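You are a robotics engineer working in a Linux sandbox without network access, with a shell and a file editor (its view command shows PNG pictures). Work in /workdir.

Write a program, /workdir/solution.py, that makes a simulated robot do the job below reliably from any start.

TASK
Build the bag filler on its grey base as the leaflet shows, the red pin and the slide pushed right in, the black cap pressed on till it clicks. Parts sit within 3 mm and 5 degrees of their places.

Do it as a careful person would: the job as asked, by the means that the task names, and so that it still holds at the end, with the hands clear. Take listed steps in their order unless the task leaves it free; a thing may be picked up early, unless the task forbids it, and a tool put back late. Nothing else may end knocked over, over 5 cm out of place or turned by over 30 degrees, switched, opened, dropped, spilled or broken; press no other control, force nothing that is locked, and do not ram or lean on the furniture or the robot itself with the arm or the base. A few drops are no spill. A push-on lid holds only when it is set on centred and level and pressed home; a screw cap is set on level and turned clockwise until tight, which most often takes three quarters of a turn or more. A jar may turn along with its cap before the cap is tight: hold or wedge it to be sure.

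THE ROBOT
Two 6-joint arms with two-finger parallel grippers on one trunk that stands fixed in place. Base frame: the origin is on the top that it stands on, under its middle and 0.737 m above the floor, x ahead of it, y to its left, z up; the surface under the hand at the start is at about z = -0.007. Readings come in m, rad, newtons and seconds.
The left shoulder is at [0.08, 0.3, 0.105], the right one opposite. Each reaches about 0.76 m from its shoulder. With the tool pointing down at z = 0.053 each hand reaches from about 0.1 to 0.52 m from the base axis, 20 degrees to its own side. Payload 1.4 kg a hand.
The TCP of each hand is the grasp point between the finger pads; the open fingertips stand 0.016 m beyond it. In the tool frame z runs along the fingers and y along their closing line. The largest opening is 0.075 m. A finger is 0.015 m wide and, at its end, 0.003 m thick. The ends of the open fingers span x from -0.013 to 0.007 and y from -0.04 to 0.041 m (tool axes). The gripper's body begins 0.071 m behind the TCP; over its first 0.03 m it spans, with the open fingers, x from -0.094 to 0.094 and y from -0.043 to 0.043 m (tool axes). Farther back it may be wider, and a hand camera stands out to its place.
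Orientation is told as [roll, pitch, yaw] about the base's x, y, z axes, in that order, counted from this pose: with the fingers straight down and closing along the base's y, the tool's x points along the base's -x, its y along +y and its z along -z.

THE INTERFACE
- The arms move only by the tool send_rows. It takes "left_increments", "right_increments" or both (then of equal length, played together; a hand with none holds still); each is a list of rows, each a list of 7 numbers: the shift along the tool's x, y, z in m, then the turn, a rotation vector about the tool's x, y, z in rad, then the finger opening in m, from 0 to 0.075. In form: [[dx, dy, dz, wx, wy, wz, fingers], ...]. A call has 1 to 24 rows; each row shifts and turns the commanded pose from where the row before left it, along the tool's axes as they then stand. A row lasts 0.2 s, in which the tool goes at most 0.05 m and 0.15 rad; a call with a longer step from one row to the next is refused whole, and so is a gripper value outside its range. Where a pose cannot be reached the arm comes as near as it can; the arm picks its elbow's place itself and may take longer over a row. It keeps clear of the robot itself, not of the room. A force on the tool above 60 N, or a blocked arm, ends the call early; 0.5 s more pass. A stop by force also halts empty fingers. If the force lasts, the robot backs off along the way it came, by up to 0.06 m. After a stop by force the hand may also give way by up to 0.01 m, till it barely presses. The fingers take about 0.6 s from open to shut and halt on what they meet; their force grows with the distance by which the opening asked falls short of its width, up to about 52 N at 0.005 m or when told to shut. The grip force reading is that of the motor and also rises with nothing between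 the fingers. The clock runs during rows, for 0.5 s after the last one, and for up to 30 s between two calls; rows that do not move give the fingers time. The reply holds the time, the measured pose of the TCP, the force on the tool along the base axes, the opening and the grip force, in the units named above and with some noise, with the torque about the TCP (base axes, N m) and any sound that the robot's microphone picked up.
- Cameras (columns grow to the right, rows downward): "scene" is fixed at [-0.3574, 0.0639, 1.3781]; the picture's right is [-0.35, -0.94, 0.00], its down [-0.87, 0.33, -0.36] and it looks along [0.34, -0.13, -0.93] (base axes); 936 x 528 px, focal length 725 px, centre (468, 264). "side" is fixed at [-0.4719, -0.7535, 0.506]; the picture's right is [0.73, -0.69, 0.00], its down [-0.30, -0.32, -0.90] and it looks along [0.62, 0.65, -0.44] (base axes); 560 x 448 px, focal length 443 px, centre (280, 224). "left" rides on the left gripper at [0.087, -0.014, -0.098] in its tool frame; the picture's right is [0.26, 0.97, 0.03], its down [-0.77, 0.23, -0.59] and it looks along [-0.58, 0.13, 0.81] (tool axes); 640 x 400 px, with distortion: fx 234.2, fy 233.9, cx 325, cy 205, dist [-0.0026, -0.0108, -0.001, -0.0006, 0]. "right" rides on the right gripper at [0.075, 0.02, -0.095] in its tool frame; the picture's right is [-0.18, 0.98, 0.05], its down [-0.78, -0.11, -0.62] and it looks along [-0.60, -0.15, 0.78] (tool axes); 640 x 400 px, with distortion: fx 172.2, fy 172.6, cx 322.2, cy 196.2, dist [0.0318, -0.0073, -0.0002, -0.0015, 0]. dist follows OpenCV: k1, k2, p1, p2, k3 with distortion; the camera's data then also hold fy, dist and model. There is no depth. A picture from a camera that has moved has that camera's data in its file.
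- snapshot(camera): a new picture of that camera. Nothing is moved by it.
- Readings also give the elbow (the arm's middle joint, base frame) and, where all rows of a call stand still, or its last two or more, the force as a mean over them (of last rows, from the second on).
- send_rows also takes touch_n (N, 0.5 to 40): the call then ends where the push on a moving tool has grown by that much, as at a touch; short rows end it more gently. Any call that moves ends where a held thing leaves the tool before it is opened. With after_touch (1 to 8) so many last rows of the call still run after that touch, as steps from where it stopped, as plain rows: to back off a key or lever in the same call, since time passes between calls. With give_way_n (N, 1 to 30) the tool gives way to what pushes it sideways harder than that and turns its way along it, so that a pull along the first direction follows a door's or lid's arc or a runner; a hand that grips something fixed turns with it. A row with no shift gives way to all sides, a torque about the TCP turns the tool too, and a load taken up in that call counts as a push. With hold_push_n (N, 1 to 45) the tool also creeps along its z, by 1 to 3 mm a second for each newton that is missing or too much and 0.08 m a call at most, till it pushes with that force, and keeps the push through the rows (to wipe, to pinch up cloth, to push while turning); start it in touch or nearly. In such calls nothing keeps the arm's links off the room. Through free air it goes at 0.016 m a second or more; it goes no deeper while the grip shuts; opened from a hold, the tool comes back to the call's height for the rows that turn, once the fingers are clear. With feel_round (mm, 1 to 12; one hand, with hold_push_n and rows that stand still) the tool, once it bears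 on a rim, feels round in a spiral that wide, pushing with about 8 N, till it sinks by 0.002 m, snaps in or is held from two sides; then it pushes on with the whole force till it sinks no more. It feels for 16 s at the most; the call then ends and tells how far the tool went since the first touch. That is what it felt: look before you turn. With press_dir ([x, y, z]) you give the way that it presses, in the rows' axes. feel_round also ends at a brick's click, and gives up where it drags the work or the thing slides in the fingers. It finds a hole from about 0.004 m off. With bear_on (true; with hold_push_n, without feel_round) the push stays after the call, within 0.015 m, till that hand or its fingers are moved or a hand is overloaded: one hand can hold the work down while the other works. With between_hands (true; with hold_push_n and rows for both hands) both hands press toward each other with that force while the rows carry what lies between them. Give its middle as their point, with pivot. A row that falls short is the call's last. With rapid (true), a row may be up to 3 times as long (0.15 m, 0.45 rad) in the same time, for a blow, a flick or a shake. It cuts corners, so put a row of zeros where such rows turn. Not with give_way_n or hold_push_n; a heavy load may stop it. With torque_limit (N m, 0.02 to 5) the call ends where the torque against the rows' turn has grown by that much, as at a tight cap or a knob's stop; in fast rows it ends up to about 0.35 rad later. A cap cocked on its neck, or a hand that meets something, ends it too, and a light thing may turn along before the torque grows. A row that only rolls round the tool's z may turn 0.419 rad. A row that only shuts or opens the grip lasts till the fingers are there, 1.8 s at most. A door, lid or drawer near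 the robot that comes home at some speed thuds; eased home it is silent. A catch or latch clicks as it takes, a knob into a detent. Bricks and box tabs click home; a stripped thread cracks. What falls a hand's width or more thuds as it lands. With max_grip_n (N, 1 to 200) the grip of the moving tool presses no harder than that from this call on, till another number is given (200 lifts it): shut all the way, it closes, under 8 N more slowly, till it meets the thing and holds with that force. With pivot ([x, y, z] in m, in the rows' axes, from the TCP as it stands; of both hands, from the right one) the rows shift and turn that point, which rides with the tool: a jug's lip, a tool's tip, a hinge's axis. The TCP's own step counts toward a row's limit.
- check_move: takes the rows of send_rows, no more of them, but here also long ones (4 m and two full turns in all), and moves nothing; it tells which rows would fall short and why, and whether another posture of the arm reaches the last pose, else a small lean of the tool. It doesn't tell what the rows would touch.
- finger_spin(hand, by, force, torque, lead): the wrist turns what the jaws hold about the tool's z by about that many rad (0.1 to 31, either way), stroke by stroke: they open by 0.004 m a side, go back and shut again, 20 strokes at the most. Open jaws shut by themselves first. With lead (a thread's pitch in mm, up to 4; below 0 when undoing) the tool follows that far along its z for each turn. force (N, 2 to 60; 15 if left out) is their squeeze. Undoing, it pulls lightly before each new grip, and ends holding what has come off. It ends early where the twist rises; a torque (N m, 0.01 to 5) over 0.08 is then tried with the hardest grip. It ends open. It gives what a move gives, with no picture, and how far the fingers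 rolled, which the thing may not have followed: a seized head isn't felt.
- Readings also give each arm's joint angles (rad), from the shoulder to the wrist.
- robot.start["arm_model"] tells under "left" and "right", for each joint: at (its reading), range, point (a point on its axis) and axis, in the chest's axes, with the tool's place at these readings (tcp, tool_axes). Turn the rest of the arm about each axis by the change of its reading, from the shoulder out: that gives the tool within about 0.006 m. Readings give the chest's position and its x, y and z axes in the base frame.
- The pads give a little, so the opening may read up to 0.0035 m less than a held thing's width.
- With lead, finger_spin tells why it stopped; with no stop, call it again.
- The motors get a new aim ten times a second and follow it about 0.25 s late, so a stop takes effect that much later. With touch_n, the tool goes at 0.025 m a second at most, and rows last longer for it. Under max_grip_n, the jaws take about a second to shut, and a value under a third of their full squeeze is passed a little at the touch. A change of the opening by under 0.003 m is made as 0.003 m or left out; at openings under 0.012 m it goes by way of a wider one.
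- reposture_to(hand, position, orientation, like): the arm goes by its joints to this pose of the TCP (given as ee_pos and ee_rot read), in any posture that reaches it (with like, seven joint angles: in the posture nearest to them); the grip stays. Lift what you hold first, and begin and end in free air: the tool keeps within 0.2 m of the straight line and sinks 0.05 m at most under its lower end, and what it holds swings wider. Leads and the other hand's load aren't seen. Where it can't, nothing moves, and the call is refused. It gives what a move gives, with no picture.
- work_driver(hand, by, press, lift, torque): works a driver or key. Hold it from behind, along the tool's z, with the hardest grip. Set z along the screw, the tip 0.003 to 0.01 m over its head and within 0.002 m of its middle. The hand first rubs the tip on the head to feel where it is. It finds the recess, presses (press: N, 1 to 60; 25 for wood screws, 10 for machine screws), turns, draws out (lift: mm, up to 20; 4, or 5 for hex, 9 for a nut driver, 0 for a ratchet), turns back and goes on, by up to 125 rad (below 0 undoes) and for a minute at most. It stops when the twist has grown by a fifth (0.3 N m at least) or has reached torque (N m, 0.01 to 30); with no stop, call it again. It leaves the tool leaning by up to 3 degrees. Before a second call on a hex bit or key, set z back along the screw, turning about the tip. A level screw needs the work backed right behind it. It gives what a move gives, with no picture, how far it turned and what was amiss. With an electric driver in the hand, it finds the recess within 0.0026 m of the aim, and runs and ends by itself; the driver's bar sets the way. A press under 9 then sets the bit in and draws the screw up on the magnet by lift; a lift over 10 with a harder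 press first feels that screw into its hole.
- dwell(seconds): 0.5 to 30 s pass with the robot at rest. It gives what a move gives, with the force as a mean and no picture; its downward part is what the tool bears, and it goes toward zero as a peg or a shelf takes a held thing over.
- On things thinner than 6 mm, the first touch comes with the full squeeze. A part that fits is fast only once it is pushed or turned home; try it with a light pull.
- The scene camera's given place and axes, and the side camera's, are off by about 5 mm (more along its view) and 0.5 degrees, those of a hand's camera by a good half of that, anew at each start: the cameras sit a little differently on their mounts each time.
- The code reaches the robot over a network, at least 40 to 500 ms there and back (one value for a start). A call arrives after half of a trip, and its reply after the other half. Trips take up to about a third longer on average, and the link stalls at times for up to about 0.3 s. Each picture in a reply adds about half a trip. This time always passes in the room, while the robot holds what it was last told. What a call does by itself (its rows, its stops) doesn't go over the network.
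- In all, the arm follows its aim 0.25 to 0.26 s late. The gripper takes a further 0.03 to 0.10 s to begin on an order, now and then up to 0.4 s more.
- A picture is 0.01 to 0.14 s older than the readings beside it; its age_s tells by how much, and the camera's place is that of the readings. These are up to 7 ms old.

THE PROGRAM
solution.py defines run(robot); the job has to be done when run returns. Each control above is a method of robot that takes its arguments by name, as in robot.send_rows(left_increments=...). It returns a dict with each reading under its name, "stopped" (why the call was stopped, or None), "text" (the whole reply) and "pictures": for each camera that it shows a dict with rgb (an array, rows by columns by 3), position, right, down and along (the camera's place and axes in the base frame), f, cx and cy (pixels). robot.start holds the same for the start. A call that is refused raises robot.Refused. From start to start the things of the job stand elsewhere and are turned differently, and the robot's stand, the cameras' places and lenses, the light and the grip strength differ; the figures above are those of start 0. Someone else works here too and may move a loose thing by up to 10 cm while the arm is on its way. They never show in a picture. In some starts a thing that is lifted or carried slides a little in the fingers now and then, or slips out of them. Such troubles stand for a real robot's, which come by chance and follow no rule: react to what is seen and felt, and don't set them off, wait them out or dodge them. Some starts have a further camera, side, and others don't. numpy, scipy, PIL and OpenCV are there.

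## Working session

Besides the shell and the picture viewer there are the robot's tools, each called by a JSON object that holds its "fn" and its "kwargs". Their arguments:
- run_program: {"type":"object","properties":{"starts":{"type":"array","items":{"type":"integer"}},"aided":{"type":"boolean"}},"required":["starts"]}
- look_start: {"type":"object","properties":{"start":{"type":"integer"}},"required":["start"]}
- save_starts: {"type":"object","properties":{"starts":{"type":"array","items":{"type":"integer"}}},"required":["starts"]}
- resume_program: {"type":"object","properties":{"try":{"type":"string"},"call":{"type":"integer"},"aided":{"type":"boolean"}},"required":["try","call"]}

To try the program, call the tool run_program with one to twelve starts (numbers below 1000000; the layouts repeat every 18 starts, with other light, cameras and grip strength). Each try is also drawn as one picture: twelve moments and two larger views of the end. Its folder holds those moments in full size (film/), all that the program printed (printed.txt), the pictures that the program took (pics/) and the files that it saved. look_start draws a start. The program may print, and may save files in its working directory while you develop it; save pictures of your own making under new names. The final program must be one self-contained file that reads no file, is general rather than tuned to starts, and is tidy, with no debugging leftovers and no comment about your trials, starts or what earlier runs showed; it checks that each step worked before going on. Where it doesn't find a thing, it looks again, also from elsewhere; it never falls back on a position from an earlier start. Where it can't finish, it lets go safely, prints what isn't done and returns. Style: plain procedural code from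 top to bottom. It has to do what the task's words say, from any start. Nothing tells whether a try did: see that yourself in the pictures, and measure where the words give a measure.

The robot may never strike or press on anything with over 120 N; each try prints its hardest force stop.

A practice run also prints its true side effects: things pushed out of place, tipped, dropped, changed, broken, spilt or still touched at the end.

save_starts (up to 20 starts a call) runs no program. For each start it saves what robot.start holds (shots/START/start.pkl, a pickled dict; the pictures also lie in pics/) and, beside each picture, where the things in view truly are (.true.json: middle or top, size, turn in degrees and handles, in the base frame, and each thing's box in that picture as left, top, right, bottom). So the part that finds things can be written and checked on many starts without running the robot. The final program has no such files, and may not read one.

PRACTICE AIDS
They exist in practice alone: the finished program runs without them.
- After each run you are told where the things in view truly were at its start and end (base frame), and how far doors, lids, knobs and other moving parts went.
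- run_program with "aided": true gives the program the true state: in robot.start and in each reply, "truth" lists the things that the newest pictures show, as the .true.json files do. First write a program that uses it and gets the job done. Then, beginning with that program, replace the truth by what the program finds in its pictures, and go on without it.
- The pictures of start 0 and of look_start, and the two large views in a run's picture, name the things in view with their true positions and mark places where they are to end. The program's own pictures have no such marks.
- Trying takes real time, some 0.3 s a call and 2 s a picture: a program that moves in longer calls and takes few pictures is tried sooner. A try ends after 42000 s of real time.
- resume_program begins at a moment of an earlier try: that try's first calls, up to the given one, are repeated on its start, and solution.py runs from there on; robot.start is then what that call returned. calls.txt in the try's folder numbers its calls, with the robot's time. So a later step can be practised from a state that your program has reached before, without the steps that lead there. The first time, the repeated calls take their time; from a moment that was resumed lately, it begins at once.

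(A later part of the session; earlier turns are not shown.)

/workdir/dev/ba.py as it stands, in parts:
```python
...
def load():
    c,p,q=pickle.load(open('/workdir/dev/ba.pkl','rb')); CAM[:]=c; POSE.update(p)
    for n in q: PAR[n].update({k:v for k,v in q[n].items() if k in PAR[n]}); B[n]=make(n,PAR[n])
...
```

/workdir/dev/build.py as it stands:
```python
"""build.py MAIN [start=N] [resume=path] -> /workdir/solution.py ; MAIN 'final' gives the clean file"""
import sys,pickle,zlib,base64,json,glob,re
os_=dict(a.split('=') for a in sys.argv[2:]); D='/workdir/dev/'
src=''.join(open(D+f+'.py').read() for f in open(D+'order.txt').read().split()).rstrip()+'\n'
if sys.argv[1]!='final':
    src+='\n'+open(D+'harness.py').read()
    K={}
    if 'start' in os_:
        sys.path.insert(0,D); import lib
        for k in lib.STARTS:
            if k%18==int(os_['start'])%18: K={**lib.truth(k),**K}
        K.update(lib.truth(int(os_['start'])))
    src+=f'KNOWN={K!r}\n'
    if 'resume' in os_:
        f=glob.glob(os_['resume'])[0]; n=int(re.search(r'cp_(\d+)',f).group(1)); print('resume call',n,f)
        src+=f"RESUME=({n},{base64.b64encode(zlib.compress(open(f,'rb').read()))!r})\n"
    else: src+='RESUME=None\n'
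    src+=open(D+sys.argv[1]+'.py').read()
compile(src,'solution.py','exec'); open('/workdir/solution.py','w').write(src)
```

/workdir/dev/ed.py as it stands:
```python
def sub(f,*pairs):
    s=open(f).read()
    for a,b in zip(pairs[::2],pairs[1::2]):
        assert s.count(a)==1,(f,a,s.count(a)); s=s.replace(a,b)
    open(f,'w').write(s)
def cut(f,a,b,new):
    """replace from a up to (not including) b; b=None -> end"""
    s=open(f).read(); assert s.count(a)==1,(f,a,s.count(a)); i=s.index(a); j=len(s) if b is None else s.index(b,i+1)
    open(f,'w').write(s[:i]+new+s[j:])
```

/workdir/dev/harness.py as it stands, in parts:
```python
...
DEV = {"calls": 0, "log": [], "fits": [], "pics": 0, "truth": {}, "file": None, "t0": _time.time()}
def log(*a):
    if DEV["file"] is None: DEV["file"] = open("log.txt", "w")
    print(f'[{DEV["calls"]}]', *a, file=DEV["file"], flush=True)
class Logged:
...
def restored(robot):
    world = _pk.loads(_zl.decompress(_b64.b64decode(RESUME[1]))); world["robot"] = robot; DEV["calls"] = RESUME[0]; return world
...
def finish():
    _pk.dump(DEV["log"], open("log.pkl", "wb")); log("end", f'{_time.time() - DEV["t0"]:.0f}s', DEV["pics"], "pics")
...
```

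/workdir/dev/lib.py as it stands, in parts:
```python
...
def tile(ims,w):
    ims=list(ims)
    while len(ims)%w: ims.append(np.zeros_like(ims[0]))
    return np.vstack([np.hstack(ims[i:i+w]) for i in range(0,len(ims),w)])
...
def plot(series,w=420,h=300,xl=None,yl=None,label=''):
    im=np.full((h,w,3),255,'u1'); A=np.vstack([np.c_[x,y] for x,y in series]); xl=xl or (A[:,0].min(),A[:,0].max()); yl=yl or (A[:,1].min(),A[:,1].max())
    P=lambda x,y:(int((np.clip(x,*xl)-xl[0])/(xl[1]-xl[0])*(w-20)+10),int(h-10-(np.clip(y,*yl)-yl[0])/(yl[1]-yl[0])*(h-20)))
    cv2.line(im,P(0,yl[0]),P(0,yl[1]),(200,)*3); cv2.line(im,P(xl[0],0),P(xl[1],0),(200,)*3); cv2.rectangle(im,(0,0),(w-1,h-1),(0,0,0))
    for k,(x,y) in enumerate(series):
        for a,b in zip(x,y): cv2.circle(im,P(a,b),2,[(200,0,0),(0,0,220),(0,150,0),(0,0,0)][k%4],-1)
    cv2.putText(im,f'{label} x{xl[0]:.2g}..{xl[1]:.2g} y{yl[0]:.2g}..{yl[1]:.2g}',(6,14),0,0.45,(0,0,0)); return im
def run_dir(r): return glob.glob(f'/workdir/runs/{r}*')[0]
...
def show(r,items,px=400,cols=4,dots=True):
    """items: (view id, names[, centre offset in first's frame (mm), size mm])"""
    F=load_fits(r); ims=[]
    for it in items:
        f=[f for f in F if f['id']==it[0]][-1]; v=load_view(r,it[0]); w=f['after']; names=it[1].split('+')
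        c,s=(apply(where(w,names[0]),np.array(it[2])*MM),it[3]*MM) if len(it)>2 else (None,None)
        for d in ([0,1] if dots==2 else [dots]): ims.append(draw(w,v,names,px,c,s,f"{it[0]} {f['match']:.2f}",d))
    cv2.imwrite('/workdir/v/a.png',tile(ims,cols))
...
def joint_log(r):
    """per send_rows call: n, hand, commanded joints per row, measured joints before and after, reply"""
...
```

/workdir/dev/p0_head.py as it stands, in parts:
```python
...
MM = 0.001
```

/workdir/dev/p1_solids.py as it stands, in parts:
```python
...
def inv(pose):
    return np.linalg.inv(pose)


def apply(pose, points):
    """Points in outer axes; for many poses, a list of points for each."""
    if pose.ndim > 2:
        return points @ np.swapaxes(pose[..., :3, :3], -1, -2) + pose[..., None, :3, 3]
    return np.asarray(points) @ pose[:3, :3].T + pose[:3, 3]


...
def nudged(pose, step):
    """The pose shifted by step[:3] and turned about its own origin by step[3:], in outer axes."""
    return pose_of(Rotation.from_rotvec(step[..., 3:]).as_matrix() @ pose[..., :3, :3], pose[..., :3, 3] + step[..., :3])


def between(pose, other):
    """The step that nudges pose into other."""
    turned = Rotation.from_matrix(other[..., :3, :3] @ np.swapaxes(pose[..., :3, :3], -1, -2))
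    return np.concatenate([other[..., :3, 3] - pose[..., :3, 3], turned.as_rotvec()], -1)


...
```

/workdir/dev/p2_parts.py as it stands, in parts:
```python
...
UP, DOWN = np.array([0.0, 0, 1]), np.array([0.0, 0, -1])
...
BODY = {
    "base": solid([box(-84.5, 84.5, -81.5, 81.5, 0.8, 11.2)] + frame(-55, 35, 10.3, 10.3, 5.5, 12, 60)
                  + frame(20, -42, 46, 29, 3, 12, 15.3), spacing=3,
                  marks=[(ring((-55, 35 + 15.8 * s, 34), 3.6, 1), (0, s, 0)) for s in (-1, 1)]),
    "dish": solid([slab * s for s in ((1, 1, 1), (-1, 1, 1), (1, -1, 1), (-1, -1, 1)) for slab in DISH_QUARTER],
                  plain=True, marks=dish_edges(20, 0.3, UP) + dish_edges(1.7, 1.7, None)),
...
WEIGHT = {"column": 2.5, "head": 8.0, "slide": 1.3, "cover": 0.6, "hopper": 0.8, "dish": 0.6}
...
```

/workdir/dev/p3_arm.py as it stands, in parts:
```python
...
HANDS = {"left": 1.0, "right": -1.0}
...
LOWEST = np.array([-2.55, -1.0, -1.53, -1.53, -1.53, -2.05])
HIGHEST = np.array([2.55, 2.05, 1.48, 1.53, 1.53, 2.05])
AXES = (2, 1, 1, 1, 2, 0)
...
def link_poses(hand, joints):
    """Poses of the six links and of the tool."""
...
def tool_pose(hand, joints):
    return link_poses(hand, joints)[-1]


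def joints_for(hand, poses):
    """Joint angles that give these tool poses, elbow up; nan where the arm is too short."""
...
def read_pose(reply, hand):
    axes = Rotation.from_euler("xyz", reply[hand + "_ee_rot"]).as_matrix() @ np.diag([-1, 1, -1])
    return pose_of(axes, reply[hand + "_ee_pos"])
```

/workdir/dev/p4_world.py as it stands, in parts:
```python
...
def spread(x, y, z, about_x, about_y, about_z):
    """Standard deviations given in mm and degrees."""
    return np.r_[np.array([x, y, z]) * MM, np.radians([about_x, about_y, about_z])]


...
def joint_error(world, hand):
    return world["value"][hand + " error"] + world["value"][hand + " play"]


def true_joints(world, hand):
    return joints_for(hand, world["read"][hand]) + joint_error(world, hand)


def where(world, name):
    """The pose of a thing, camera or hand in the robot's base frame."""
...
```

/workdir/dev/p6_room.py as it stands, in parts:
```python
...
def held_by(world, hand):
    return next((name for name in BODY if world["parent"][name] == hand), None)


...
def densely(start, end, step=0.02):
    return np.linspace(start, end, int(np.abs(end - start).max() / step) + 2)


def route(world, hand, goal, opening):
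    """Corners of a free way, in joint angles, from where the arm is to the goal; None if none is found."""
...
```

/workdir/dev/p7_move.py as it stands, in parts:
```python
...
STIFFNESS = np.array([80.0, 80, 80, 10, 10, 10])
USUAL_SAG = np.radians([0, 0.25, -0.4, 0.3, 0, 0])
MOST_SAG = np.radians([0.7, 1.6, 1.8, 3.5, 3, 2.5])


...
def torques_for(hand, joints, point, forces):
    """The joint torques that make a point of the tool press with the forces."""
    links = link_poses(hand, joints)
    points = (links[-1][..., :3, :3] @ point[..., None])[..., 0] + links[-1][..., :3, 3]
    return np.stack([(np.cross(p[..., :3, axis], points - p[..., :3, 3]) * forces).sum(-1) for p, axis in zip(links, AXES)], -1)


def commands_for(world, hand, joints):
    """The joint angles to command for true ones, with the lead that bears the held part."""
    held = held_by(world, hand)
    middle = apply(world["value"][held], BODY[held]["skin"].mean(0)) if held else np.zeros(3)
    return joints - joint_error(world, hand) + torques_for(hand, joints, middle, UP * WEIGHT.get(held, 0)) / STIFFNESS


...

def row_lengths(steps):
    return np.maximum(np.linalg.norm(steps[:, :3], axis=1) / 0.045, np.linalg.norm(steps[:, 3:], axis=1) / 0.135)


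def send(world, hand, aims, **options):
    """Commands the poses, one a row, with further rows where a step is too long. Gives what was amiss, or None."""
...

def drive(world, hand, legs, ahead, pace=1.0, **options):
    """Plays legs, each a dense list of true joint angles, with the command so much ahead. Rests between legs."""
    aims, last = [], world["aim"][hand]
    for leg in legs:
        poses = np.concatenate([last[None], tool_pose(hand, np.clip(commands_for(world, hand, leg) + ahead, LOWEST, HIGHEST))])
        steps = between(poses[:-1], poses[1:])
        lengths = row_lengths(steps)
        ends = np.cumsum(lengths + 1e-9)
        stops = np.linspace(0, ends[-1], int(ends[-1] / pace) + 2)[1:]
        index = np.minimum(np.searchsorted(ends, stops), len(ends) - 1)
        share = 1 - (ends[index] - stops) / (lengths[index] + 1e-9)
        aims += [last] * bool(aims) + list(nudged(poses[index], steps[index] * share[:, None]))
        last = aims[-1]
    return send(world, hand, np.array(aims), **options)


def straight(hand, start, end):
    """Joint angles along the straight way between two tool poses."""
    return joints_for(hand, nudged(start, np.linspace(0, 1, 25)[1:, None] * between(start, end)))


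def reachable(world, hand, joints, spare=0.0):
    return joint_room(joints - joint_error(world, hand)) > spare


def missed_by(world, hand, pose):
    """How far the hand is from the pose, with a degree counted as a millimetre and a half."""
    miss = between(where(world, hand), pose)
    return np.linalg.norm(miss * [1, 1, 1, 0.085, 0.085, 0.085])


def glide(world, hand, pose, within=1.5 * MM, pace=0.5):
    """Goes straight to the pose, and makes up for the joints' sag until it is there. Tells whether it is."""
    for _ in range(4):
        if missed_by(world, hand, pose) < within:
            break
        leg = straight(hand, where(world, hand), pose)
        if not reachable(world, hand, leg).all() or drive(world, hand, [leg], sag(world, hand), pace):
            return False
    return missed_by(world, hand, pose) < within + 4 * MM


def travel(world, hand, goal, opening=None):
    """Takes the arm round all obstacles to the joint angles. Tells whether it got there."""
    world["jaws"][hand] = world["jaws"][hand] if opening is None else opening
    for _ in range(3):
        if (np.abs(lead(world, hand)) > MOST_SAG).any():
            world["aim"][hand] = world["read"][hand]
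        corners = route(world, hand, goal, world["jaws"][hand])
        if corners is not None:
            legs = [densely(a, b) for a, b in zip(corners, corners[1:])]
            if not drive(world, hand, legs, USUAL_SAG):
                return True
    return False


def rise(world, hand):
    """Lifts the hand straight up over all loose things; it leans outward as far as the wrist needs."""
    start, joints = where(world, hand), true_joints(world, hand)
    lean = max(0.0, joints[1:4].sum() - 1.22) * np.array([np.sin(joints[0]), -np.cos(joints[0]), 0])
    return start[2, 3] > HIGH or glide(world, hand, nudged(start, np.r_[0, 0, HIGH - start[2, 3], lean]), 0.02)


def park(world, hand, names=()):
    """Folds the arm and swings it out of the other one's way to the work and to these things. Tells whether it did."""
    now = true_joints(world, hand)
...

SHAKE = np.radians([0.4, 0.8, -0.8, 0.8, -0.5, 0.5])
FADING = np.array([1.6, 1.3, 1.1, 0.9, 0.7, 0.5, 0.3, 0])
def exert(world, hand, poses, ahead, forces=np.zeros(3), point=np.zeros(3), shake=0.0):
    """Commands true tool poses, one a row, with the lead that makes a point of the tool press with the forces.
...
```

View /workdir/v/a.png

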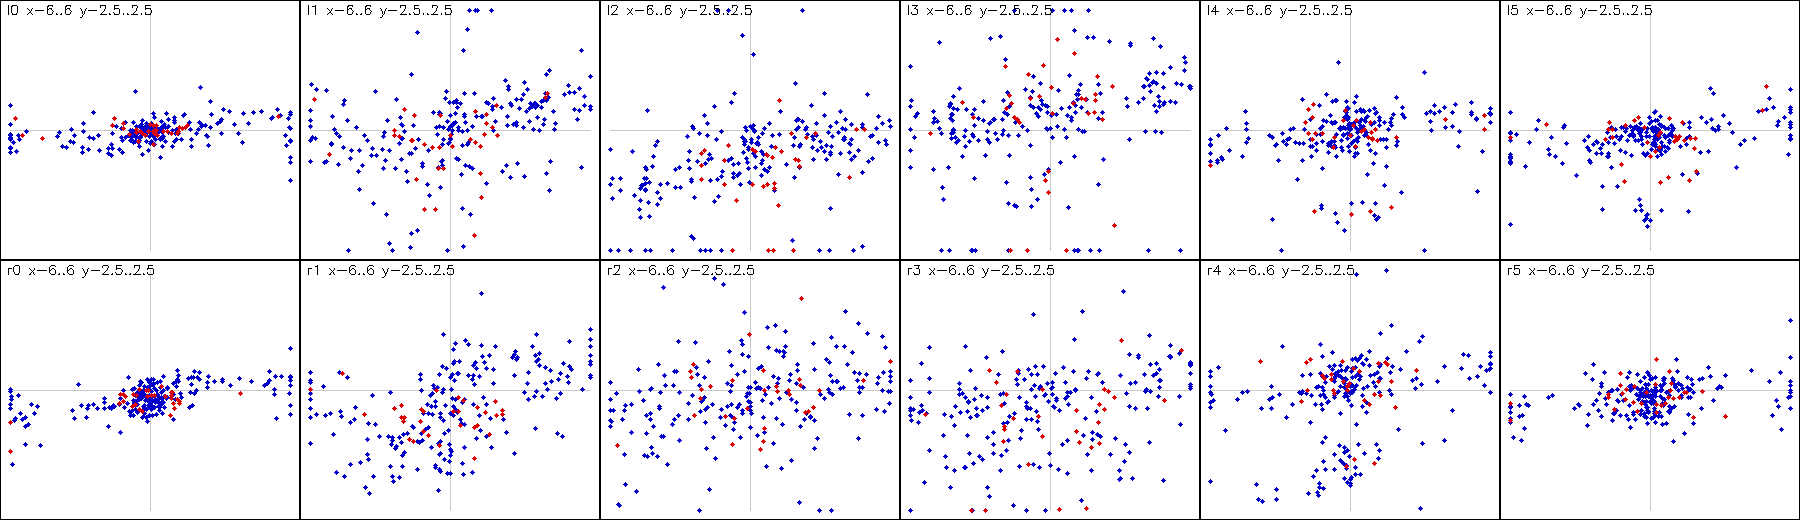

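```bash
cd /workdir/dev; cat p3_arm.py; cat > t.py <<'E'
from lib import *
J=joint_log('018')
np.set_printoptions(formatter={'float':lambda x:f'{x:5.2f}'})
for h in HANDS:
    A=np.degrees([b for n,hh,C,a,b,rep in J if hh==h]); Q=np.degrees([rep[h+'_joint angles'] for n,hh,C,a,b,rep in J if hh==h])
    X=np.c_[Q,np.ones(len(Q))]; W=np.linalg.lstsq(X,A,rcond=None)[0]; print(W.T); R=A-X@W; print('res',R.std(0),np.abs(R).max(0))
L=pickle.load(open(run_dir('018')+'/log.pkl','rb'))
for n,name,kw,r in L:
    if 360<=n<=368: print(n,r['right_ee_pos'],r['right_ee_rot'],r['right_joint angles'])
print(L[371][3].keys())
E
python3 t.py
```

```text
# ---------------------------------------------------------------- the arms
# Joints, from the shoulder: swing, shoulder, elbow, wrist pitch, wrist yaw, roll. All functions take batches.

HANDS = {"left": 1.0, "right": -1.0}
OTHER = {"left": "right", "right": "left"}
LOWEST = np.array([-2.55, -1.0, -1.53, -1.53, -1.53, -2.05])
HIGHEST = np.array([2.55, 2.05, 1.48, 1.53, 1.53, 2.05])
AXES = (2, 1, 1, 1, 2, 0)
LINKS = np.array([[0, 0, 0], [0.02, 0, 0], [0, 0, 0.264], [0.245, 0, 0.06], [0.074, 0, 0], [0, 0, 0]])
TOOL = pose_of([[0, 0, 1], [0, 1, 0], [-1, 0, 0]], [0.1663, 0, -0.044])


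def shoulder(hand):
    return np.array([0.06, 0.3 * HANDS[hand], 0.105])


def link_poses(hand, joints):
    """Poses of the six links and of the tool."""
    poses = [shift(shoulder(hand))]
    for link, axis, angle in zip(LINKS, AXES, np.moveaxis(joints, -1, 0)):
        step = np.tile(shift(link), np.shape(angle) + (1, 1))
        i, j = (axis + 1) % 3, (axis + 2) % 3
        step[..., i, i] = step[..., j, j] = np.cos(angle)
        step[..., j, i], step[..., i, j] = np.sin(angle), -np.sin(angle)
        poses.append(poses[-1] @ step)
    return poses[1:] + [poses[-1] @ TOOL]


def tool_pose(hand, joints):
    return link_poses(hand, joints)[-1]


def joints_for(hand, poses):
    """Joint angles that give these tool poses, elbow up; nan where the arm is too short."""
    last = poses @ inv(TOOL)
    x, y, z = np.moveaxis(last[..., :3, 3] - shoulder(hand), -1, 0)
    swing = np.arctan2(y, x)
    cos, sin = np.cos(swing)[..., None], np.sin(swing)[..., None]
    ahead, across = cos * last[..., 0, :] + sin * last[..., 1, :], cos * last[..., 1, :] - sin * last[..., 0, :]
    pitch = (np.arctan2(-last[..., 2, 0], ahead[..., 0]) + 1.6) % (2 * np.pi) - 1.6
    r, z = np.hypot(x, y) - 0.02 - 0.074 * np.cos(pitch), z + 0.074 * np.sin(pitch)
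    upper, lower = LINKS[2, 2], np.linalg.norm(LINKS[3])
    with np.errstate(invalid="ignore"):
        bend = np.arccos((r * r + z * z - upper ** 2 - lower ** 2) / (2 * upper * lower))
    lean = np.arctan2(r, z) - np.arctan2(lower * np.sin(bend), upper + lower * np.cos(bend))
    elbow = bend - np.arctan2(LINKS[3, 0], LINKS[3, 2])
    return np.stack([swing, lean, elbow, pitch - lean - elbow, np.arcsin(np.clip(across[..., 0], -1, 1)),
                     np.arctan2(-across[..., 2], across[..., 1])], -1)


def joint_room(joints):
    """How far the joint nearest to an end of its range is from it."""
    return np.nan_to_num(np.minimum(joints - LOWEST, HIGHEST - joints).min(-1), nan=-1.0)


def read_pose(reply, hand):
    axes = Rotation.from_euler("xyz", reply[hand + "_ee_rot"]).as_matrix() @ np.diag([-1, 1, -1])
    return pose_of(axes, reply[hand + "_ee_pos"])


[[-1.00  0.00  0.00  0.00  0.00 -0.00 -0.00 -0.01]
 [ 0.00  1.00  0.00 -0.00 -0.00 -0.00  0.00  0.07]
 [-0.00 -0.00 -0.00  1.00  0.00  0.00 -0.00 -90.01]
 [ 0.00  0.00 -0.00  0.00  1.00 -0.00  0.00  0.04]
 [ 0.00 -0.00 -0.00 -0.00 -0.00  1.00 -0.00 -89.94]
 [-0.00  0.00 -0.00  0.00 -0.00 -0.00 -1.00 -0.01]]
res [ 0.04  0.06  0.07  0.07  0.05  0.06] [ 0.11  0.13  0.25  0.21  0.14  0.18]
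[[ 1.00  0.00  0.00  0.00  0.00  0.00 -0.00 -0.07]
 [ 0.00  1.00 -0.00  0.00  0.00  0.00 -0.00 -0.06]
 [-0.00 -0.00 -0.00  1.00 -0.00 -0.00  0.00 -89.95]
 [-0.00  0.00 -0.00  0.00  1.00  0.00  0.00 -0.02]
 [ 0.00  0.00  0.00  0.00  0.00 -1.00 -0.00 89.93]
 [-0.00 -0.00  0.00  0.00  0.00  0.00  1.00 -0.02]]
res [ 0.04  0.08  0.13  0.11  0.06  0.06] [ 0.11  0.28  0.64  0.48  0.17  0.20]
360 [0.4116, -0.0092, 0.2244] [0.972, -0.824, 0.63] [0.374, 0.522, 0.0, 1.079, 1.082, 0.442, -0.417]
361 [0.4116, -0.0092, 0.2244] [0.972, -0.824, 0.63] [0.374, 0.522, 0.0, 1.079, 1.082, 0.442, -0.417]
362 [0.4116, -0.0092, 0.2244] [0.972, -0.824, 0.63] [0.374, 0.522, 0.0, 1.079, 1.082, 0.442, -0.417]
363 [0.4116, -0.0092, 0.2244] [0.972, -0.824, 0.63] [0.372, 0.522, 0.0, 1.079, 1.082, 0.442, -0.417]
364 [0.4116, -0.0092, 0.2244] [0.972, -0.824, 0.63] [0.374, 0.522, 0.0, 1.079, 1.082, 0.442, -0.417]
365 [0.4116, -0.0092, 0.2244] [0.972, -0.824, 0.63] [0.374, 0.522, 0.0, 1.079, 1.082, 0.442, -0.417]
366 [0.4116, -0.0092, 0.2244] [0.972, -0.824, 0.63] [0.374, 0.522, 0.0, 1.079, 1.082, 0.442, -0.417]
367 [0.4116, -0.0092, 0.2244] [0.972, -0.824, 0.63] [0.374, 0.522, 0.0, 1.079, 1.082, 0.442, -0.417]
368 [0.4116, -0.0092, 0.2244] [0.972, -0.824, 0.63] [0.374, 0.522, 0.0, 1.079, 1.082, 0.442, -0.417]
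dict_keys(['stopped', 'text', 'taken', 'truth'])
```

```bash
cd /workdir/dev; cat >> lib.py <<'E'
def joint_read(rep,h):
    q=np.array(rep[h+'_joint angles']); s=HANDS[h]; return np.array([-s*q[0],q[1],q[3]-np.pi/2,q[4],s*(q[5]-np.pi/2),-s*q[6]])
E
cat > t.py <<'E'
from lib import *
np.set_printoptions(formatter={'float':lambda x:f'{x:5.2f}'})
ims=[]
for run in sys.argv[1:]:
  J=joint_log(run)
  for h in HANDS:
    X=[];Y=[];M=[]
    for n,hh,C,a,b,rep in J:
        if hh!=h or rep[h+'_gripper_force']>8 or rep[h+'_opening']<0.004: continue
        q=joint_read(rep,h); L=link_poses(h,q); S=np.array([np.r_[np.cross(p[:3,3]-[.39,.3*HANDS[h],.12],p[:3,ax]),p[:3,ax]] for p,ax in zip(L,AXES)]).T
        m=np.tanh((C[-1]-C[-2] if len(C)>3 else b-a)/np.radians(.4))
        g=np.zeros(6)
        for k,(c,w) in {1:((0,0,.13),12),2:((.12,0,.05),9),3:((.05,0,0),4),5:((.06,0,0),9)}.items():
            P=apply(L[k],np.array(c))
            for j in range(k+1): g[j]+=np.cross(L[j][:3,AXES[j]],P-L[j][:3,3])@UP*w
        X.append(np.c_[np.diag(m),np.diag(m*abs(g)/STIFFNESS),np.linalg.inv(S),np.diag(g/STIFFNESS)]); Y.append(C[-1]-q); M.append(C[-1]-C[-2] if len(C)>3 else b-a)
    X=np.array(X);Y=np.array(Y); M=np.array(M); w=np.ones(Y.shape)
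    for _ in range(5):
        W=np.linalg.lstsq(np.vstack([(X*w[...,None]).reshape(-1,24),1e-3*np.eye(24)]),np.r_[(Y*w).ravel(),np.zeros(24)],rcond=None)[0]; R=Y-X@W; w=1/np.sqrt(1+(R/.006)**2)
    print(run,h,len(Y),'fric',np.degrees(W[:6]),'load',W[6:12],'\n   offset',W[12:18]*U,'grav',W[18:],'res',np.degrees(np.median(abs(R),0))*1.48)
    Z=Y-X[...,12:]@W[12:]
    for j in range(6): ims.append(plot([(np.arcsinh(np.degrees(M[:,j])*5),np.degrees(Z[:,j]))],300,260,(-5,5),(-2,2),f'{h[0]}{j}'))
cv2.imwrite('../v/a.png',tile(ims,6))
E
python3 t.py 018 015
```

```text
018 left 99 fric [ 0.21  0.17  0.34  0.15  0.30  0.29] load [ 0.00  0.08  0.03  0.07  0.03  0.00] 
   offset [ 0.26 -0.44  1.03  0.03  0.14 -0.03] grav [ 0.00 -0.00  0.04 -0.03  0.00  0.00] res [ 0.18  0.25  0.40  0.35  0.20  0.26]
018 right 83 fric [ 0.22 -0.04  1.19 -0.00  0.22  0.23] load [-0.00  0.14 -0.21  0.08  0.13 -0.00] 
   offset [-0.06 -1.14 -0.73  0.03  0.05 -0.02] grav [ 0.00 -0.02  0.10 -0.04 -0.00 -0.00] res [ 0.23  0.27  0.30  0.35  0.23  0.21]
015 left 66 fric [ 0.37 -0.05  1.31  0.00  0.25  0.25] load [ 0.00  0.17 -0.38  0.06 -0.06  0.00] 
   offset [ 3.80 -0.23  2.95 -0.29 -0.77  0.27] grav [-0.00 -0.02 -0.15 -0.03 -0.08 -0.00] res [ 0.41  0.70  0.67  0.91  0.57  0.60]
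015 right 59 fric [ 0.26  0.25 -0.70  0.60  0.30  0.32] load [-0.00  0.08  0.37 -0.03  0.14 -0.00] 
   offset [-0.39 -0.75 -0.06  0.01  0.10 -0.07] grav [-0.00 -0.01 -0.07  0.03 -0.07  0.00] res [ 0.24  0.30  0.45  0.36  0.27  0.29]
```

```bash
cd /workdir/dev; cat > m7.py <<'E'
def joint_read(rep,h):
    q=np.array(rep[h+'_joint angles']); s=HANDS[h]; return np.array([-s*q[0],q[1],q[3]-np.pi/2,q[4],s*(q[5]-np.pi/2),-s*q[6]])
def run(robot):
    robot = Logged(robot); DEV['nopics']=1
    np.set_printoptions(formatter={'float':lambda x:f'{x:5.2f}'})
    try:
        w = restored(robot); h='right'; park(w,'left'); d=np.random.default_rng(1)
        alt=lambda n,k=1:(-1.0)**(np.arange(n)//k)
        M={'fading':FADING*alt(8),'lin16 2':np.linspace(2,0,16)*alt(16),'lin24 2':np.linspace(2,0,24)*alt(24),'lin16 3':np.linspace(3,0,16)*alt(16),
           'slow16':np.repeat(np.linspace(1.6,0,8),2)*alt(16,2),'const1':np.r_[np.ones(11),0]*alt(12),'none':np.zeros(8)}
        for q0 in ([41,24,-34,71,26,-44],):
            q0=np.radians(q0); travel(w,h,q0); P0=tool_pose(h,q0)
            offs=d.normal(0,1,(8,6))*spread(6,6,6,2,2,2)
            for k,a in M.items():
                Q=[];P=[]
                for o in offs:
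                    send(w,h,np.array([nudged(P0,o)]*3+[P0]*3))
                    send(w,h,tool_pose(h,q0+a[:,None]*SHAKE)); q=(joint_read(w['reply'],h)+joints_for(h,w['read'][h]))/2
                    Q.append(np.degrees(q-q0)); P.append(between(P0,tool_pose(h,q))*U)
                log(f'{k:8s} mean',np.mean(Q,0),'sd',np.std(Q,0),'| mean',np.mean(P,0)[:3],'sd',np.std(P,0))
    except Exception:
        import traceback; log(traceback.format_exc())
    finish()
E
python3 build.py m7 resume='../runs/018*/cp_*dish.pkl'
```

```text
resume call 40 ../runs/018_start3/cp_0040_dish.pkl
```

{"fn": "resume_program", "kwargs": {"try": "018_start3", "call": 40}}

```text
start 3: the program ran to its end; ended at 421 s after 113 calls; force stops 0; side effects: none; picture: runs/019_start3/film.png
truly, at the start (base frame, m): filler base middle [0.336, 0.051, 0.026], turned -99.0 degrees; spill dish middle [0.475, 0.08, 0.006], turned 85.0 degrees; filler column middle [0.385, 0.192, 0.08], turned -10.0 degrees; red locking pin middle [0.343, 0.396, 0.02], turned -99.0 degrees; filler head middle [0.404, 0.304, 0.036], turned -107.0 degrees; bag spout middle [0.215, -0.066, 0.023], turned -173.0 degrees; portion slide middle [0.31, -0.226, 0.017], turned 154.0 degrees; slide cover middle [0.109, 0.057, 0.007], turned -90.0 degrees; cracker hopper middle [0.543, -0.255, 0.038], turned 113.0 degrees; hopper lid middle [0.452, -0.117, 0.01], turned -101.0 degrees; column cap middle [0.261, 0.393, 0.003], turned -97.0 degrees; filler parts board middle [0.43, 0.312, 0.011], turned -99.0 degrees; insulating bar middle [0.288, -0.4, 0.002], turned 5.0 degrees; black arm grip middle [0.443, -0.461, 0.004], turned -127.0 degrees; jaw cover middle [0.192, -0.468, 0.001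], turned -21.0 degrees; brass terminal nut middle [0.243, -0.569, 0.002], turned -61.0 degrees
truly, at the end (base frame, m): filler base middle [0.336, 0.051, 0.026], turned -99.0 degrees; spill dish middle [0.475, 0.08, 0.006], turned 85.0 degrees; filler column middle [0.385, 0.192, 0.08], turned -10.0 degrees; red locking pin middle [0.343, 0.396, 0.02], turned -99.0 degrees; filler head middle [0.404, 0.304, 0.036], turned -107.0 degrees; bag spout middle [0.215, -0.066, 0.023], turned -173.0 degrees; portion slide middle [0.31, -0.226, 0.017], turned 154.0 degrees; slide cover middle [0.109, 0.057, 0.007], turned -90.0 degrees; cracker hopper middle [0.543, -0.255, 0.038], turned 113.0 degrees; hopper lid middle [0.452, -0.117, 0.01], turned -101.0 degrees; column cap middle [0.261, 0.393, 0.003], turned -97.0 degrees; filler leaflet middle [0.646, 0.041, 0.128], turned -98.0 degrees; filler parts board middle [0.43, 0.312, 0.011], turned -99.0 degrees
```

```bash
cd /workdir/runs; cat 019*/log.txt
```

```text
[57] fading   mean [-0.44 -0.47  0.04  0.05  0.18 -0.13] sd [ 0.09  0.17  0.24  0.15  0.08  0.07] | mean [ 1.23 -2.85  3.36] sd [ 0.61  0.52  0.61  0.06  0.09  0.11]
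[73] lin16 2  mean [-0.57 -0.17 -0.32  0.24  0.25 -0.20] sd [ 0.06  0.12  0.19  0.20  0.07  0.10] | mean [ 2.39 -2.97  2.85] sd [ 0.62  0.54  0.86  0.06  0.08  0.11]
[89] lin24 2  mean [-0.60 -0.27  0.06 -0.07  0.23 -0.18] sd [ 0.05  0.17  0.40  0.27  0.07  0.07] | mean [ 2.71 -3.04  1.90] sd [ 0.37  0.24  1.66  0.09  0.18  0.08]
[105] lin16 3  mean [-0.49 -0.25  0.24 -0.19  0.05 -0.28] sd [ 0.07  0.22  0.25  0.16  0.16  0.08] | mean [ 2.68 -2.73  0.92] sd [ 0.55  0.62  1.41  0.14  0.20  0.11]
[121] slow16   mean [-0.51  0.14 -0.39 -0.09  0.11 -0.28] sd [ 0.06  0.20  0.37  0.29  0.09  0.12] | mean [ 3.94 -1.59  1.36] sd [ 0.70  0.53  0.93  0.08  0.08  0.12]
[137] const1   mean [-0.56  0.67 -1.18  0.36  0.03 -0.20] sd [ 0.05  0.12  0.43  0.29  0.13  0.10] | mean [ 5.12 -1.36  1.07] sd [ 0.59  0.39  1.65  0.08  0.13  0.14]
[153] none     mean [-0.66  0.67 -1.23  0.25  0.20 -0.36] sd [ 0.12  0.69  0.47  0.45  0.21  0.30] | mean [ 5.89 -1.24  1.63] sd [ 1.00  0.96  3.92  0.48  0.49  0.29]
[153] end 256s 0 pics
```

```bash
cd /workdir/dev; cat > t.py <<'E'
from lib import *
np.set_printoptions(formatter={'float':lambda x:f'{x:5.2f}'})
ims=[]
L=pickle.load(open(run_dir('019')+'/log.pkl','rb')); q0=np.radians([41,24,-34,71,26,-44])
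Q=np.array([np.degrees(joint_read(r,'right')-q0) for n,name,kw,r in L[2::2]])
for j in range(6): ims.append(plot([(np.arange(len(Q)),Q[:,j])],300,240,None,(-2,2),f'j{j}'))
P=np.array([between(tool_pose('right',q0),read_pose(r,'right'))*U for n,name,kw,r in L[2::2]])
for j in range(6): ims.append(plot([(np.arange(len(Q)),P[:,j])],300,240,None,(-8,8) if j<3 else (-2,2),f'p{j}'))
J=joint_log('018')
for h in HANDS:
    D=np.array([np.r_[n,np.degrees(C[-1]-b)] for n,hh,C,a,b,rep in J if hh==h])
    for j in (0,4,5): ims.append(plot([(np.arange(len(D)),D[:,j+1])],300,240,None,(-1.5,1.5),f'{h[0]}{j}'))
cv2.imwrite('../v/a.png',tile(ims,6))
E
python3 t.py
```

```text
(no output)
```

View /workdir/v/a.png

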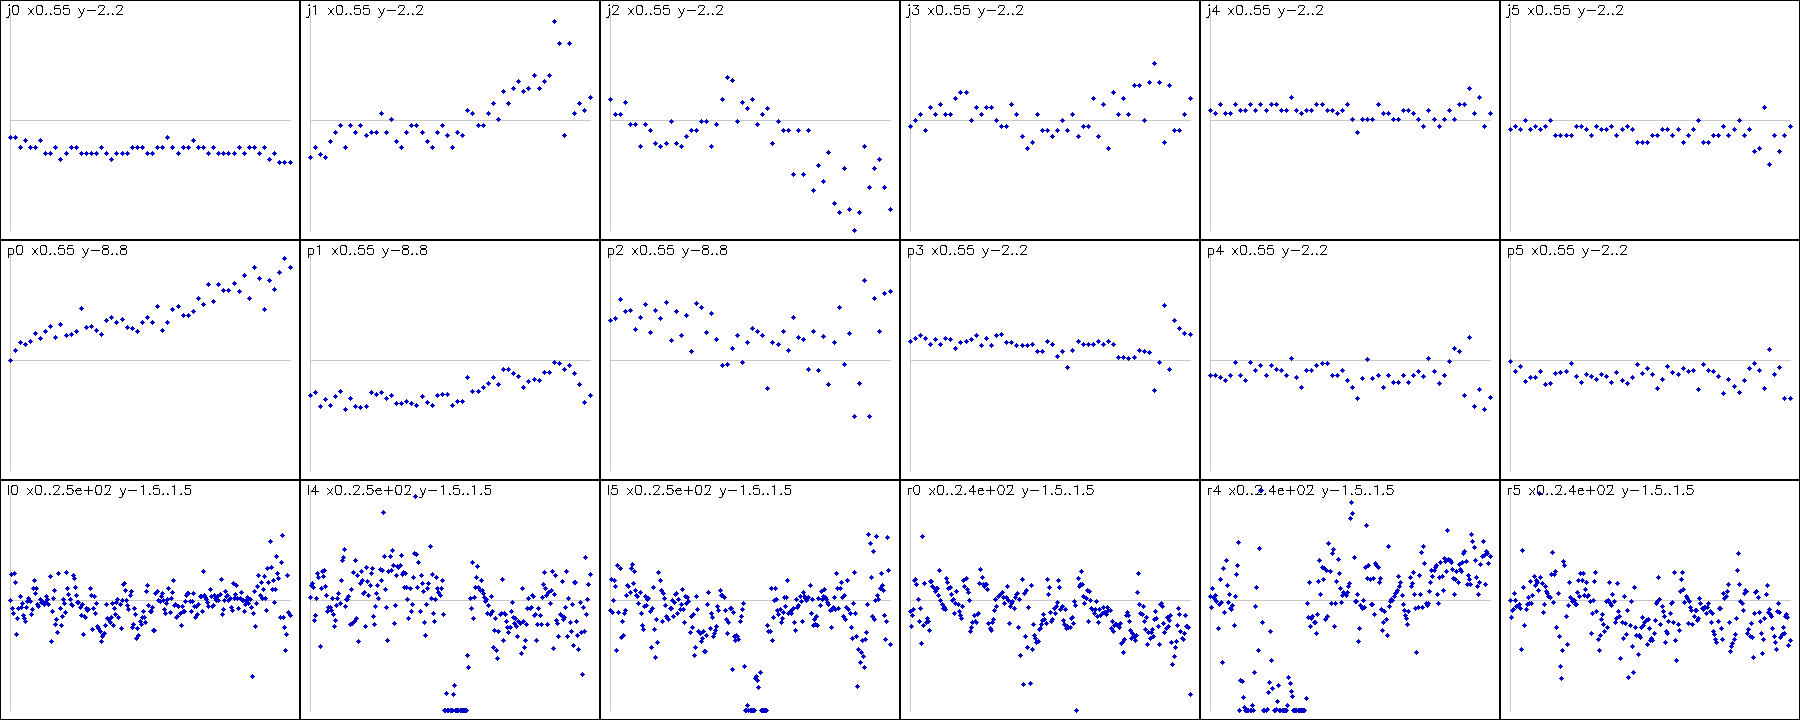

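```bash
cd /workdir/dev; cat ed.py
python3 - <<'E'
from ed import *
sub('p7_move.py','''USUAL_SAG = np.radians([0, 0.25, -0.4, 0.3, 0, 0])
MOST_SAG = np.radians([0.7, 1.6, 1.8, 3.5, 3, 2.5])
''','''MOST_SAG = spread(12, 12, 15, 4.5, 4.5, 4.5)
SHAKE = np.radians([0.4, 0.8, -0.8, 0.8, -0.5, 0.5])
FADING = np.array([1.6, 1.3, 1.1, 0.9, 0.7, 0.5, 0.3, 0])
''')
cut('p7_move.py','def commands_for','def row_lengths','''def aims_for(world, hand, joints, leads=0.0):
    """The poses to command for true joint angles, with these leads and the one that bears the held part."""
    held = held_by(world, hand)
    middle = apply(world["value"][held], BODY[held]["skin"].mean(0)) if held else np.zeros(3)
    leads = leads + torques_for(hand, joints, middle, UP * WEIGHT.get(held, 0)) / STIFFNESS
    return tool_pose(hand, np.clip(joints - joint_error(world, hand) + leads, LOWEST, HIGHEST))


def shaking(sizes):
    """Leads that go to and fro from row to row, which keeps the joints from sticking."""
    return np.outer(sizes * (-1.0) ** np.arange(len(sizes)), SHAKE)


def sag(world, hand):
    """How far the commanded pose lies beyond the one that should hold the hand where it is."""
    return between(aims_for(world, hand, true_joints(world, hand)), world["aim"][hand])


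''')
cut('p7_move.py','def drive','def straight','''def paced(world, hand, legs, pace):
    """The poses to command, row by row, for legs that are dense lists of true joint angles. Rests between legs."""
    aims, last = [], world["aim"][hand]
    for leg in legs:
        poses = np.concatenate([last[None], aims_for(world, hand, leg)])
        steps = between(poses[:-1], poses[1:])
        lengths = row_lengths(steps)
        ends = np.cumsum(lengths + 1e-9)
        stops = np.linspace(0, ends[-1], int(ends[-1] / pace) + 2)[1:]
        index = np.minimum(np.searchsorted(ends, stops), len(ends) - 1)
        share = 1 - (ends[index] - stops) / (lengths[index] + 1e-9)
        aims += [last] * bool(aims) + list(nudged(poses[index], steps[index] * share[:, None]))
        last = aims[-1]
    return np.array(aims)


''')
cut('p7_move.py','def glide','def rise','''def glide(world, hand, pose, within=1.5 * MM, pace=0.5):
    """Goes straight to the pose and settles there with a fading shake, making up for the sag. Tells whether it is there.

    The commanded pose is then reckoned without that sag, so that later moves make up for it too."""
    ahead = np.zeros(6)
    for count in range(1, 5):
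        leg = straight(hand, where(world, hand), pose)
        if not reachable(world, hand, leg).all():
            return False
        aims = np.concatenate([paced(world, hand, [leg], pace), aims_for(world, hand, leg[-1], shaking(FADING))])
        if send(world, hand, nudged(aims, ahead)):
            return False
        ahead += (np.clip(sag(world, hand), -MOST_SAG, MOST_SAG) - ahead) / np.sqrt(count)
        if missed_by(world, hand, pose) < within + MM * (count - 1):
            world["aim"][hand] = nudged(world["aim"][hand], -ahead)
            return True
    return False


def travel(world, hand, goal, opening=None):
    """Takes the arm round all obstacles to the joint angles. Tells whether it got there."""
    world["jaws"][hand] = world["jaws"][hand] if opening is None else opening
    for _ in range(3):
        if (np.abs(sag(world, hand)) > MOST_SAG).any():
            world["aim"][hand] = nudged(world["aim"][hand], -sag(world, hand))
        corners = route(world, hand, goal, world["jaws"][hand])
        if corners is not None:
            legs = [densely(a, b) for a, b in zip(corners, corners[1:])]
            if not send(world, hand, paced(world, hand, legs, 1.0)):
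                return True
    return False


''')
s=open('p7_move.py').read(); s=s[:s.rindex('SHAKE = np.radians')]+'''def exert(world, hand, poses, forces=np.zeros(3), point=np.zeros(3), shake=0.0):
    """Commands true tool poses, one a row, with the lead that makes a point of the tool press with the forces.

    Gives what was amiss, or None."""
    joints = joints_for(hand, np.array(poses))
    if np.isnan(joints).any():
        return "out of reach"
    leads = torques_for(hand, joints, point, forces) / STIFFNESS + shaking(shake * np.ones(len(poses)))
    return send(world, hand, aims_for(world, hand, joints, leads))


'''
open('p7_move.py','w').write(s)
E
grep -n "steady\|ahead\|sag(\|drive(\|commands_for" p*.py | grep -v p3_arm; sed -n '/^def nudged/,/^def [a-z]*(/p;/^def between/,/^$/p' p1_solids.py; grep -n -A4 '"cover"' p2_parts.py
cat > t.py <<'E'
from lib import *
show('018',[(505,'cover'),(507,'cover'),(526,'cover'),(535,'cover')],450,4,2)
E
python3 t.py
```

```text
def sub(f,*pairs):
    s=open(f).read()
    for a,b in zip(pairs[::2],pairs[1::2]):
        assert s.count(a)==1,(f,a,s.count(a)); s=s.replace(a,b)
    open(f,'w').write(s)
def cut(f,a,b,new):
    """replace from a up to (not including) b; b=None -> end"""
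    s=open(f).read(); assert s.count(a)==1,(f,a,s.count(a)); i=s.index(a); j=len(s) if b is None else s.index(b,i+1)
    open(f,'w').write(s[:i]+new+s[j:])
p11_steps.py:100:            steady(world, hand, shift(0, 0, 0.01) @ tool)
p11_steps.py:101:            exert(world, hand, [shift(0, 0, z * MM) @ tool for z in np.linspace(9, -4, 8)], sag(world, hand), shake=FADING / 2)
p11_steps.py:163:    if not steady(world, hand, poses((above, -offset, 1), (0, 0, 0), 1)[0]):
p11_steps.py:164:        log(" unsteady", off_goal(world, name))
p11_steps.py:166:    ahead = sag(world, hand)
p11_steps.py:169:    exert(world, hand, poses((above, -offset, 1), (-4 * MM, -offset, 1), 10), ahead, shake=0.8)
p11_steps.py:173:        exert(world, hand, poses((level - 2 * MM, -offset, 1), (level - MM, MM, 1), 8), ahead, (0.6 * down + drag) * rising, point, 0.8)
p11_steps.py:176:        exert(world, hand, poses((level - MM, MM, 1), (level - 2 * MM, 0.5 * MM, -0.15), 12), ahead, 0.8 * down + drag, point, 0.8)
p11_steps.py:181:        exert(world, hand, poses((level - MM, 0, 0), (end, 0, 0), 12), ahead, force * down, point, 0.8)
p11_steps.py:186:    exert(world, hand, [where(world, hand)] * 6, ahead, 0.4 * down, point, FADING[2:] / 2)
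p11_steps.py:293:    if missed_by(world, hand, start) > 0.03 or not steady(world, hand, start):
p11_steps.py:294:        log("press unsteady")
p11_steps.py:296:    ahead, before = sag(world, hand), 0
p11_steps.py:298:    amiss = exert(world, hand, nudged(start, np.linspace(0, 1, 12)[:, None] * between(start, end)), ahead, shake=0.8)
p11_steps.py:302:        amiss, before = exert(world, hand, [end] * 6, ahead, np.outer(forces, direction), tip, 0.5), forces[-1]
p11_steps.py:305:        exert(world, hand, [end] * 6, ahead, np.outer(np.linspace(before, 0, 6), direction), tip)
p7_move.py:50:def sag(world, hand):
p7_move.py:114:    ahead = np.zeros(6)
p7_move.py:120:        if send(world, hand, nudged(aims, ahead)):
p7_move.py:122:        ahead += (np.clip(sag(world, hand), -MOST_SAG, MOST_SAG) - ahead) / np.sqrt(count)
p7_move.py:124:            world["aim"][hand] = nudged(world["aim"][hand], -ahead)
p7_move.py:133:        if (np.abs(sag(world, hand)) > MOST_SAG).any():
p7_move.py:134:            world["aim"][hand] = nudged(world["aim"][hand], -sag(world, hand))
p9_grips.py:69:        steady_there = (((body["corners"] - middle) @ rocked.T).max(0) > height - 0.25 * MM).all()
p9_grips.py:70:        if steady_there and (apply(about_z(symmetry(name)), np.array(downs)) @ down).max() < 0.97:
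def nudged(pose, step):
    """The pose shifted by step[:3] and turned about its own origin by step[3:], in outer axes."""
    return pose_of(Rotation.from_rotvec(step[..., 3:]).as_matrix() @ pose[..., :3, :3], pose[..., :3, 3] + step[..., :3])


def between(pose, other):
def between(pose, other):
    """The step that nudges pose into other."""
    turned = Rotation.from_matrix(other[..., :3, :3] @ np.swapaxes(pose[..., :3, :3], -1, -2))
    return np.concatenate([other[..., :3, 3] - pose[..., :3, 3], turned.as_rotvec()], -1)

59:    "cover": solid([box(-36, 36, -30, 30, 0, 5.1)], [(0, 0, [(21.5, 5.1), (23.6, 5.1), (23.6, 22), (21.5, 22)])],
60-                   marks=[(ring((x, 0, 5.1), radius), UP) for x, radius in ((0, 18.9), (-28.7, 2.8), (28.7, 2.8))]),
61-    "hopper": solid(turned=[(0, 0, [(18.4, 0), (20.2, 0), (20.2, 23.5), (48, 58), (48, 84), (45.3, 84), (45.3, 59.6), (18.4, 24.2)])],
62-                    spacing=3),
63-    "lid": solid(turned=[(0, 0, [(0, 0), (42, 0), (42, 6.3), (49, 6.3), (49, 9.5), (9.5, 10), (9.9, 28), (0, 28)])],
--
70:WEIGHT = {"column": 2.5, "head": 8.0, "slide": 1.3, "cover": 0.6, "hopper": 0.8, "dish": 0.6}
71-FINGER = {side: finger(side) for side in (-1, 1)}
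72-PALM = solid([box(-96, 8, -50, 50, -92, -62), box(-77, -11, -33, 33, -200, -92)], plain=True, spacing=10)
73-CAMERA = solid([box(-20, 20, -20, 20, -25, 15)], plain=True, spacing=10)
74-ARM_LINKS = [solid([box(*sides)], plain=True, spacing=10) for sides in (
```

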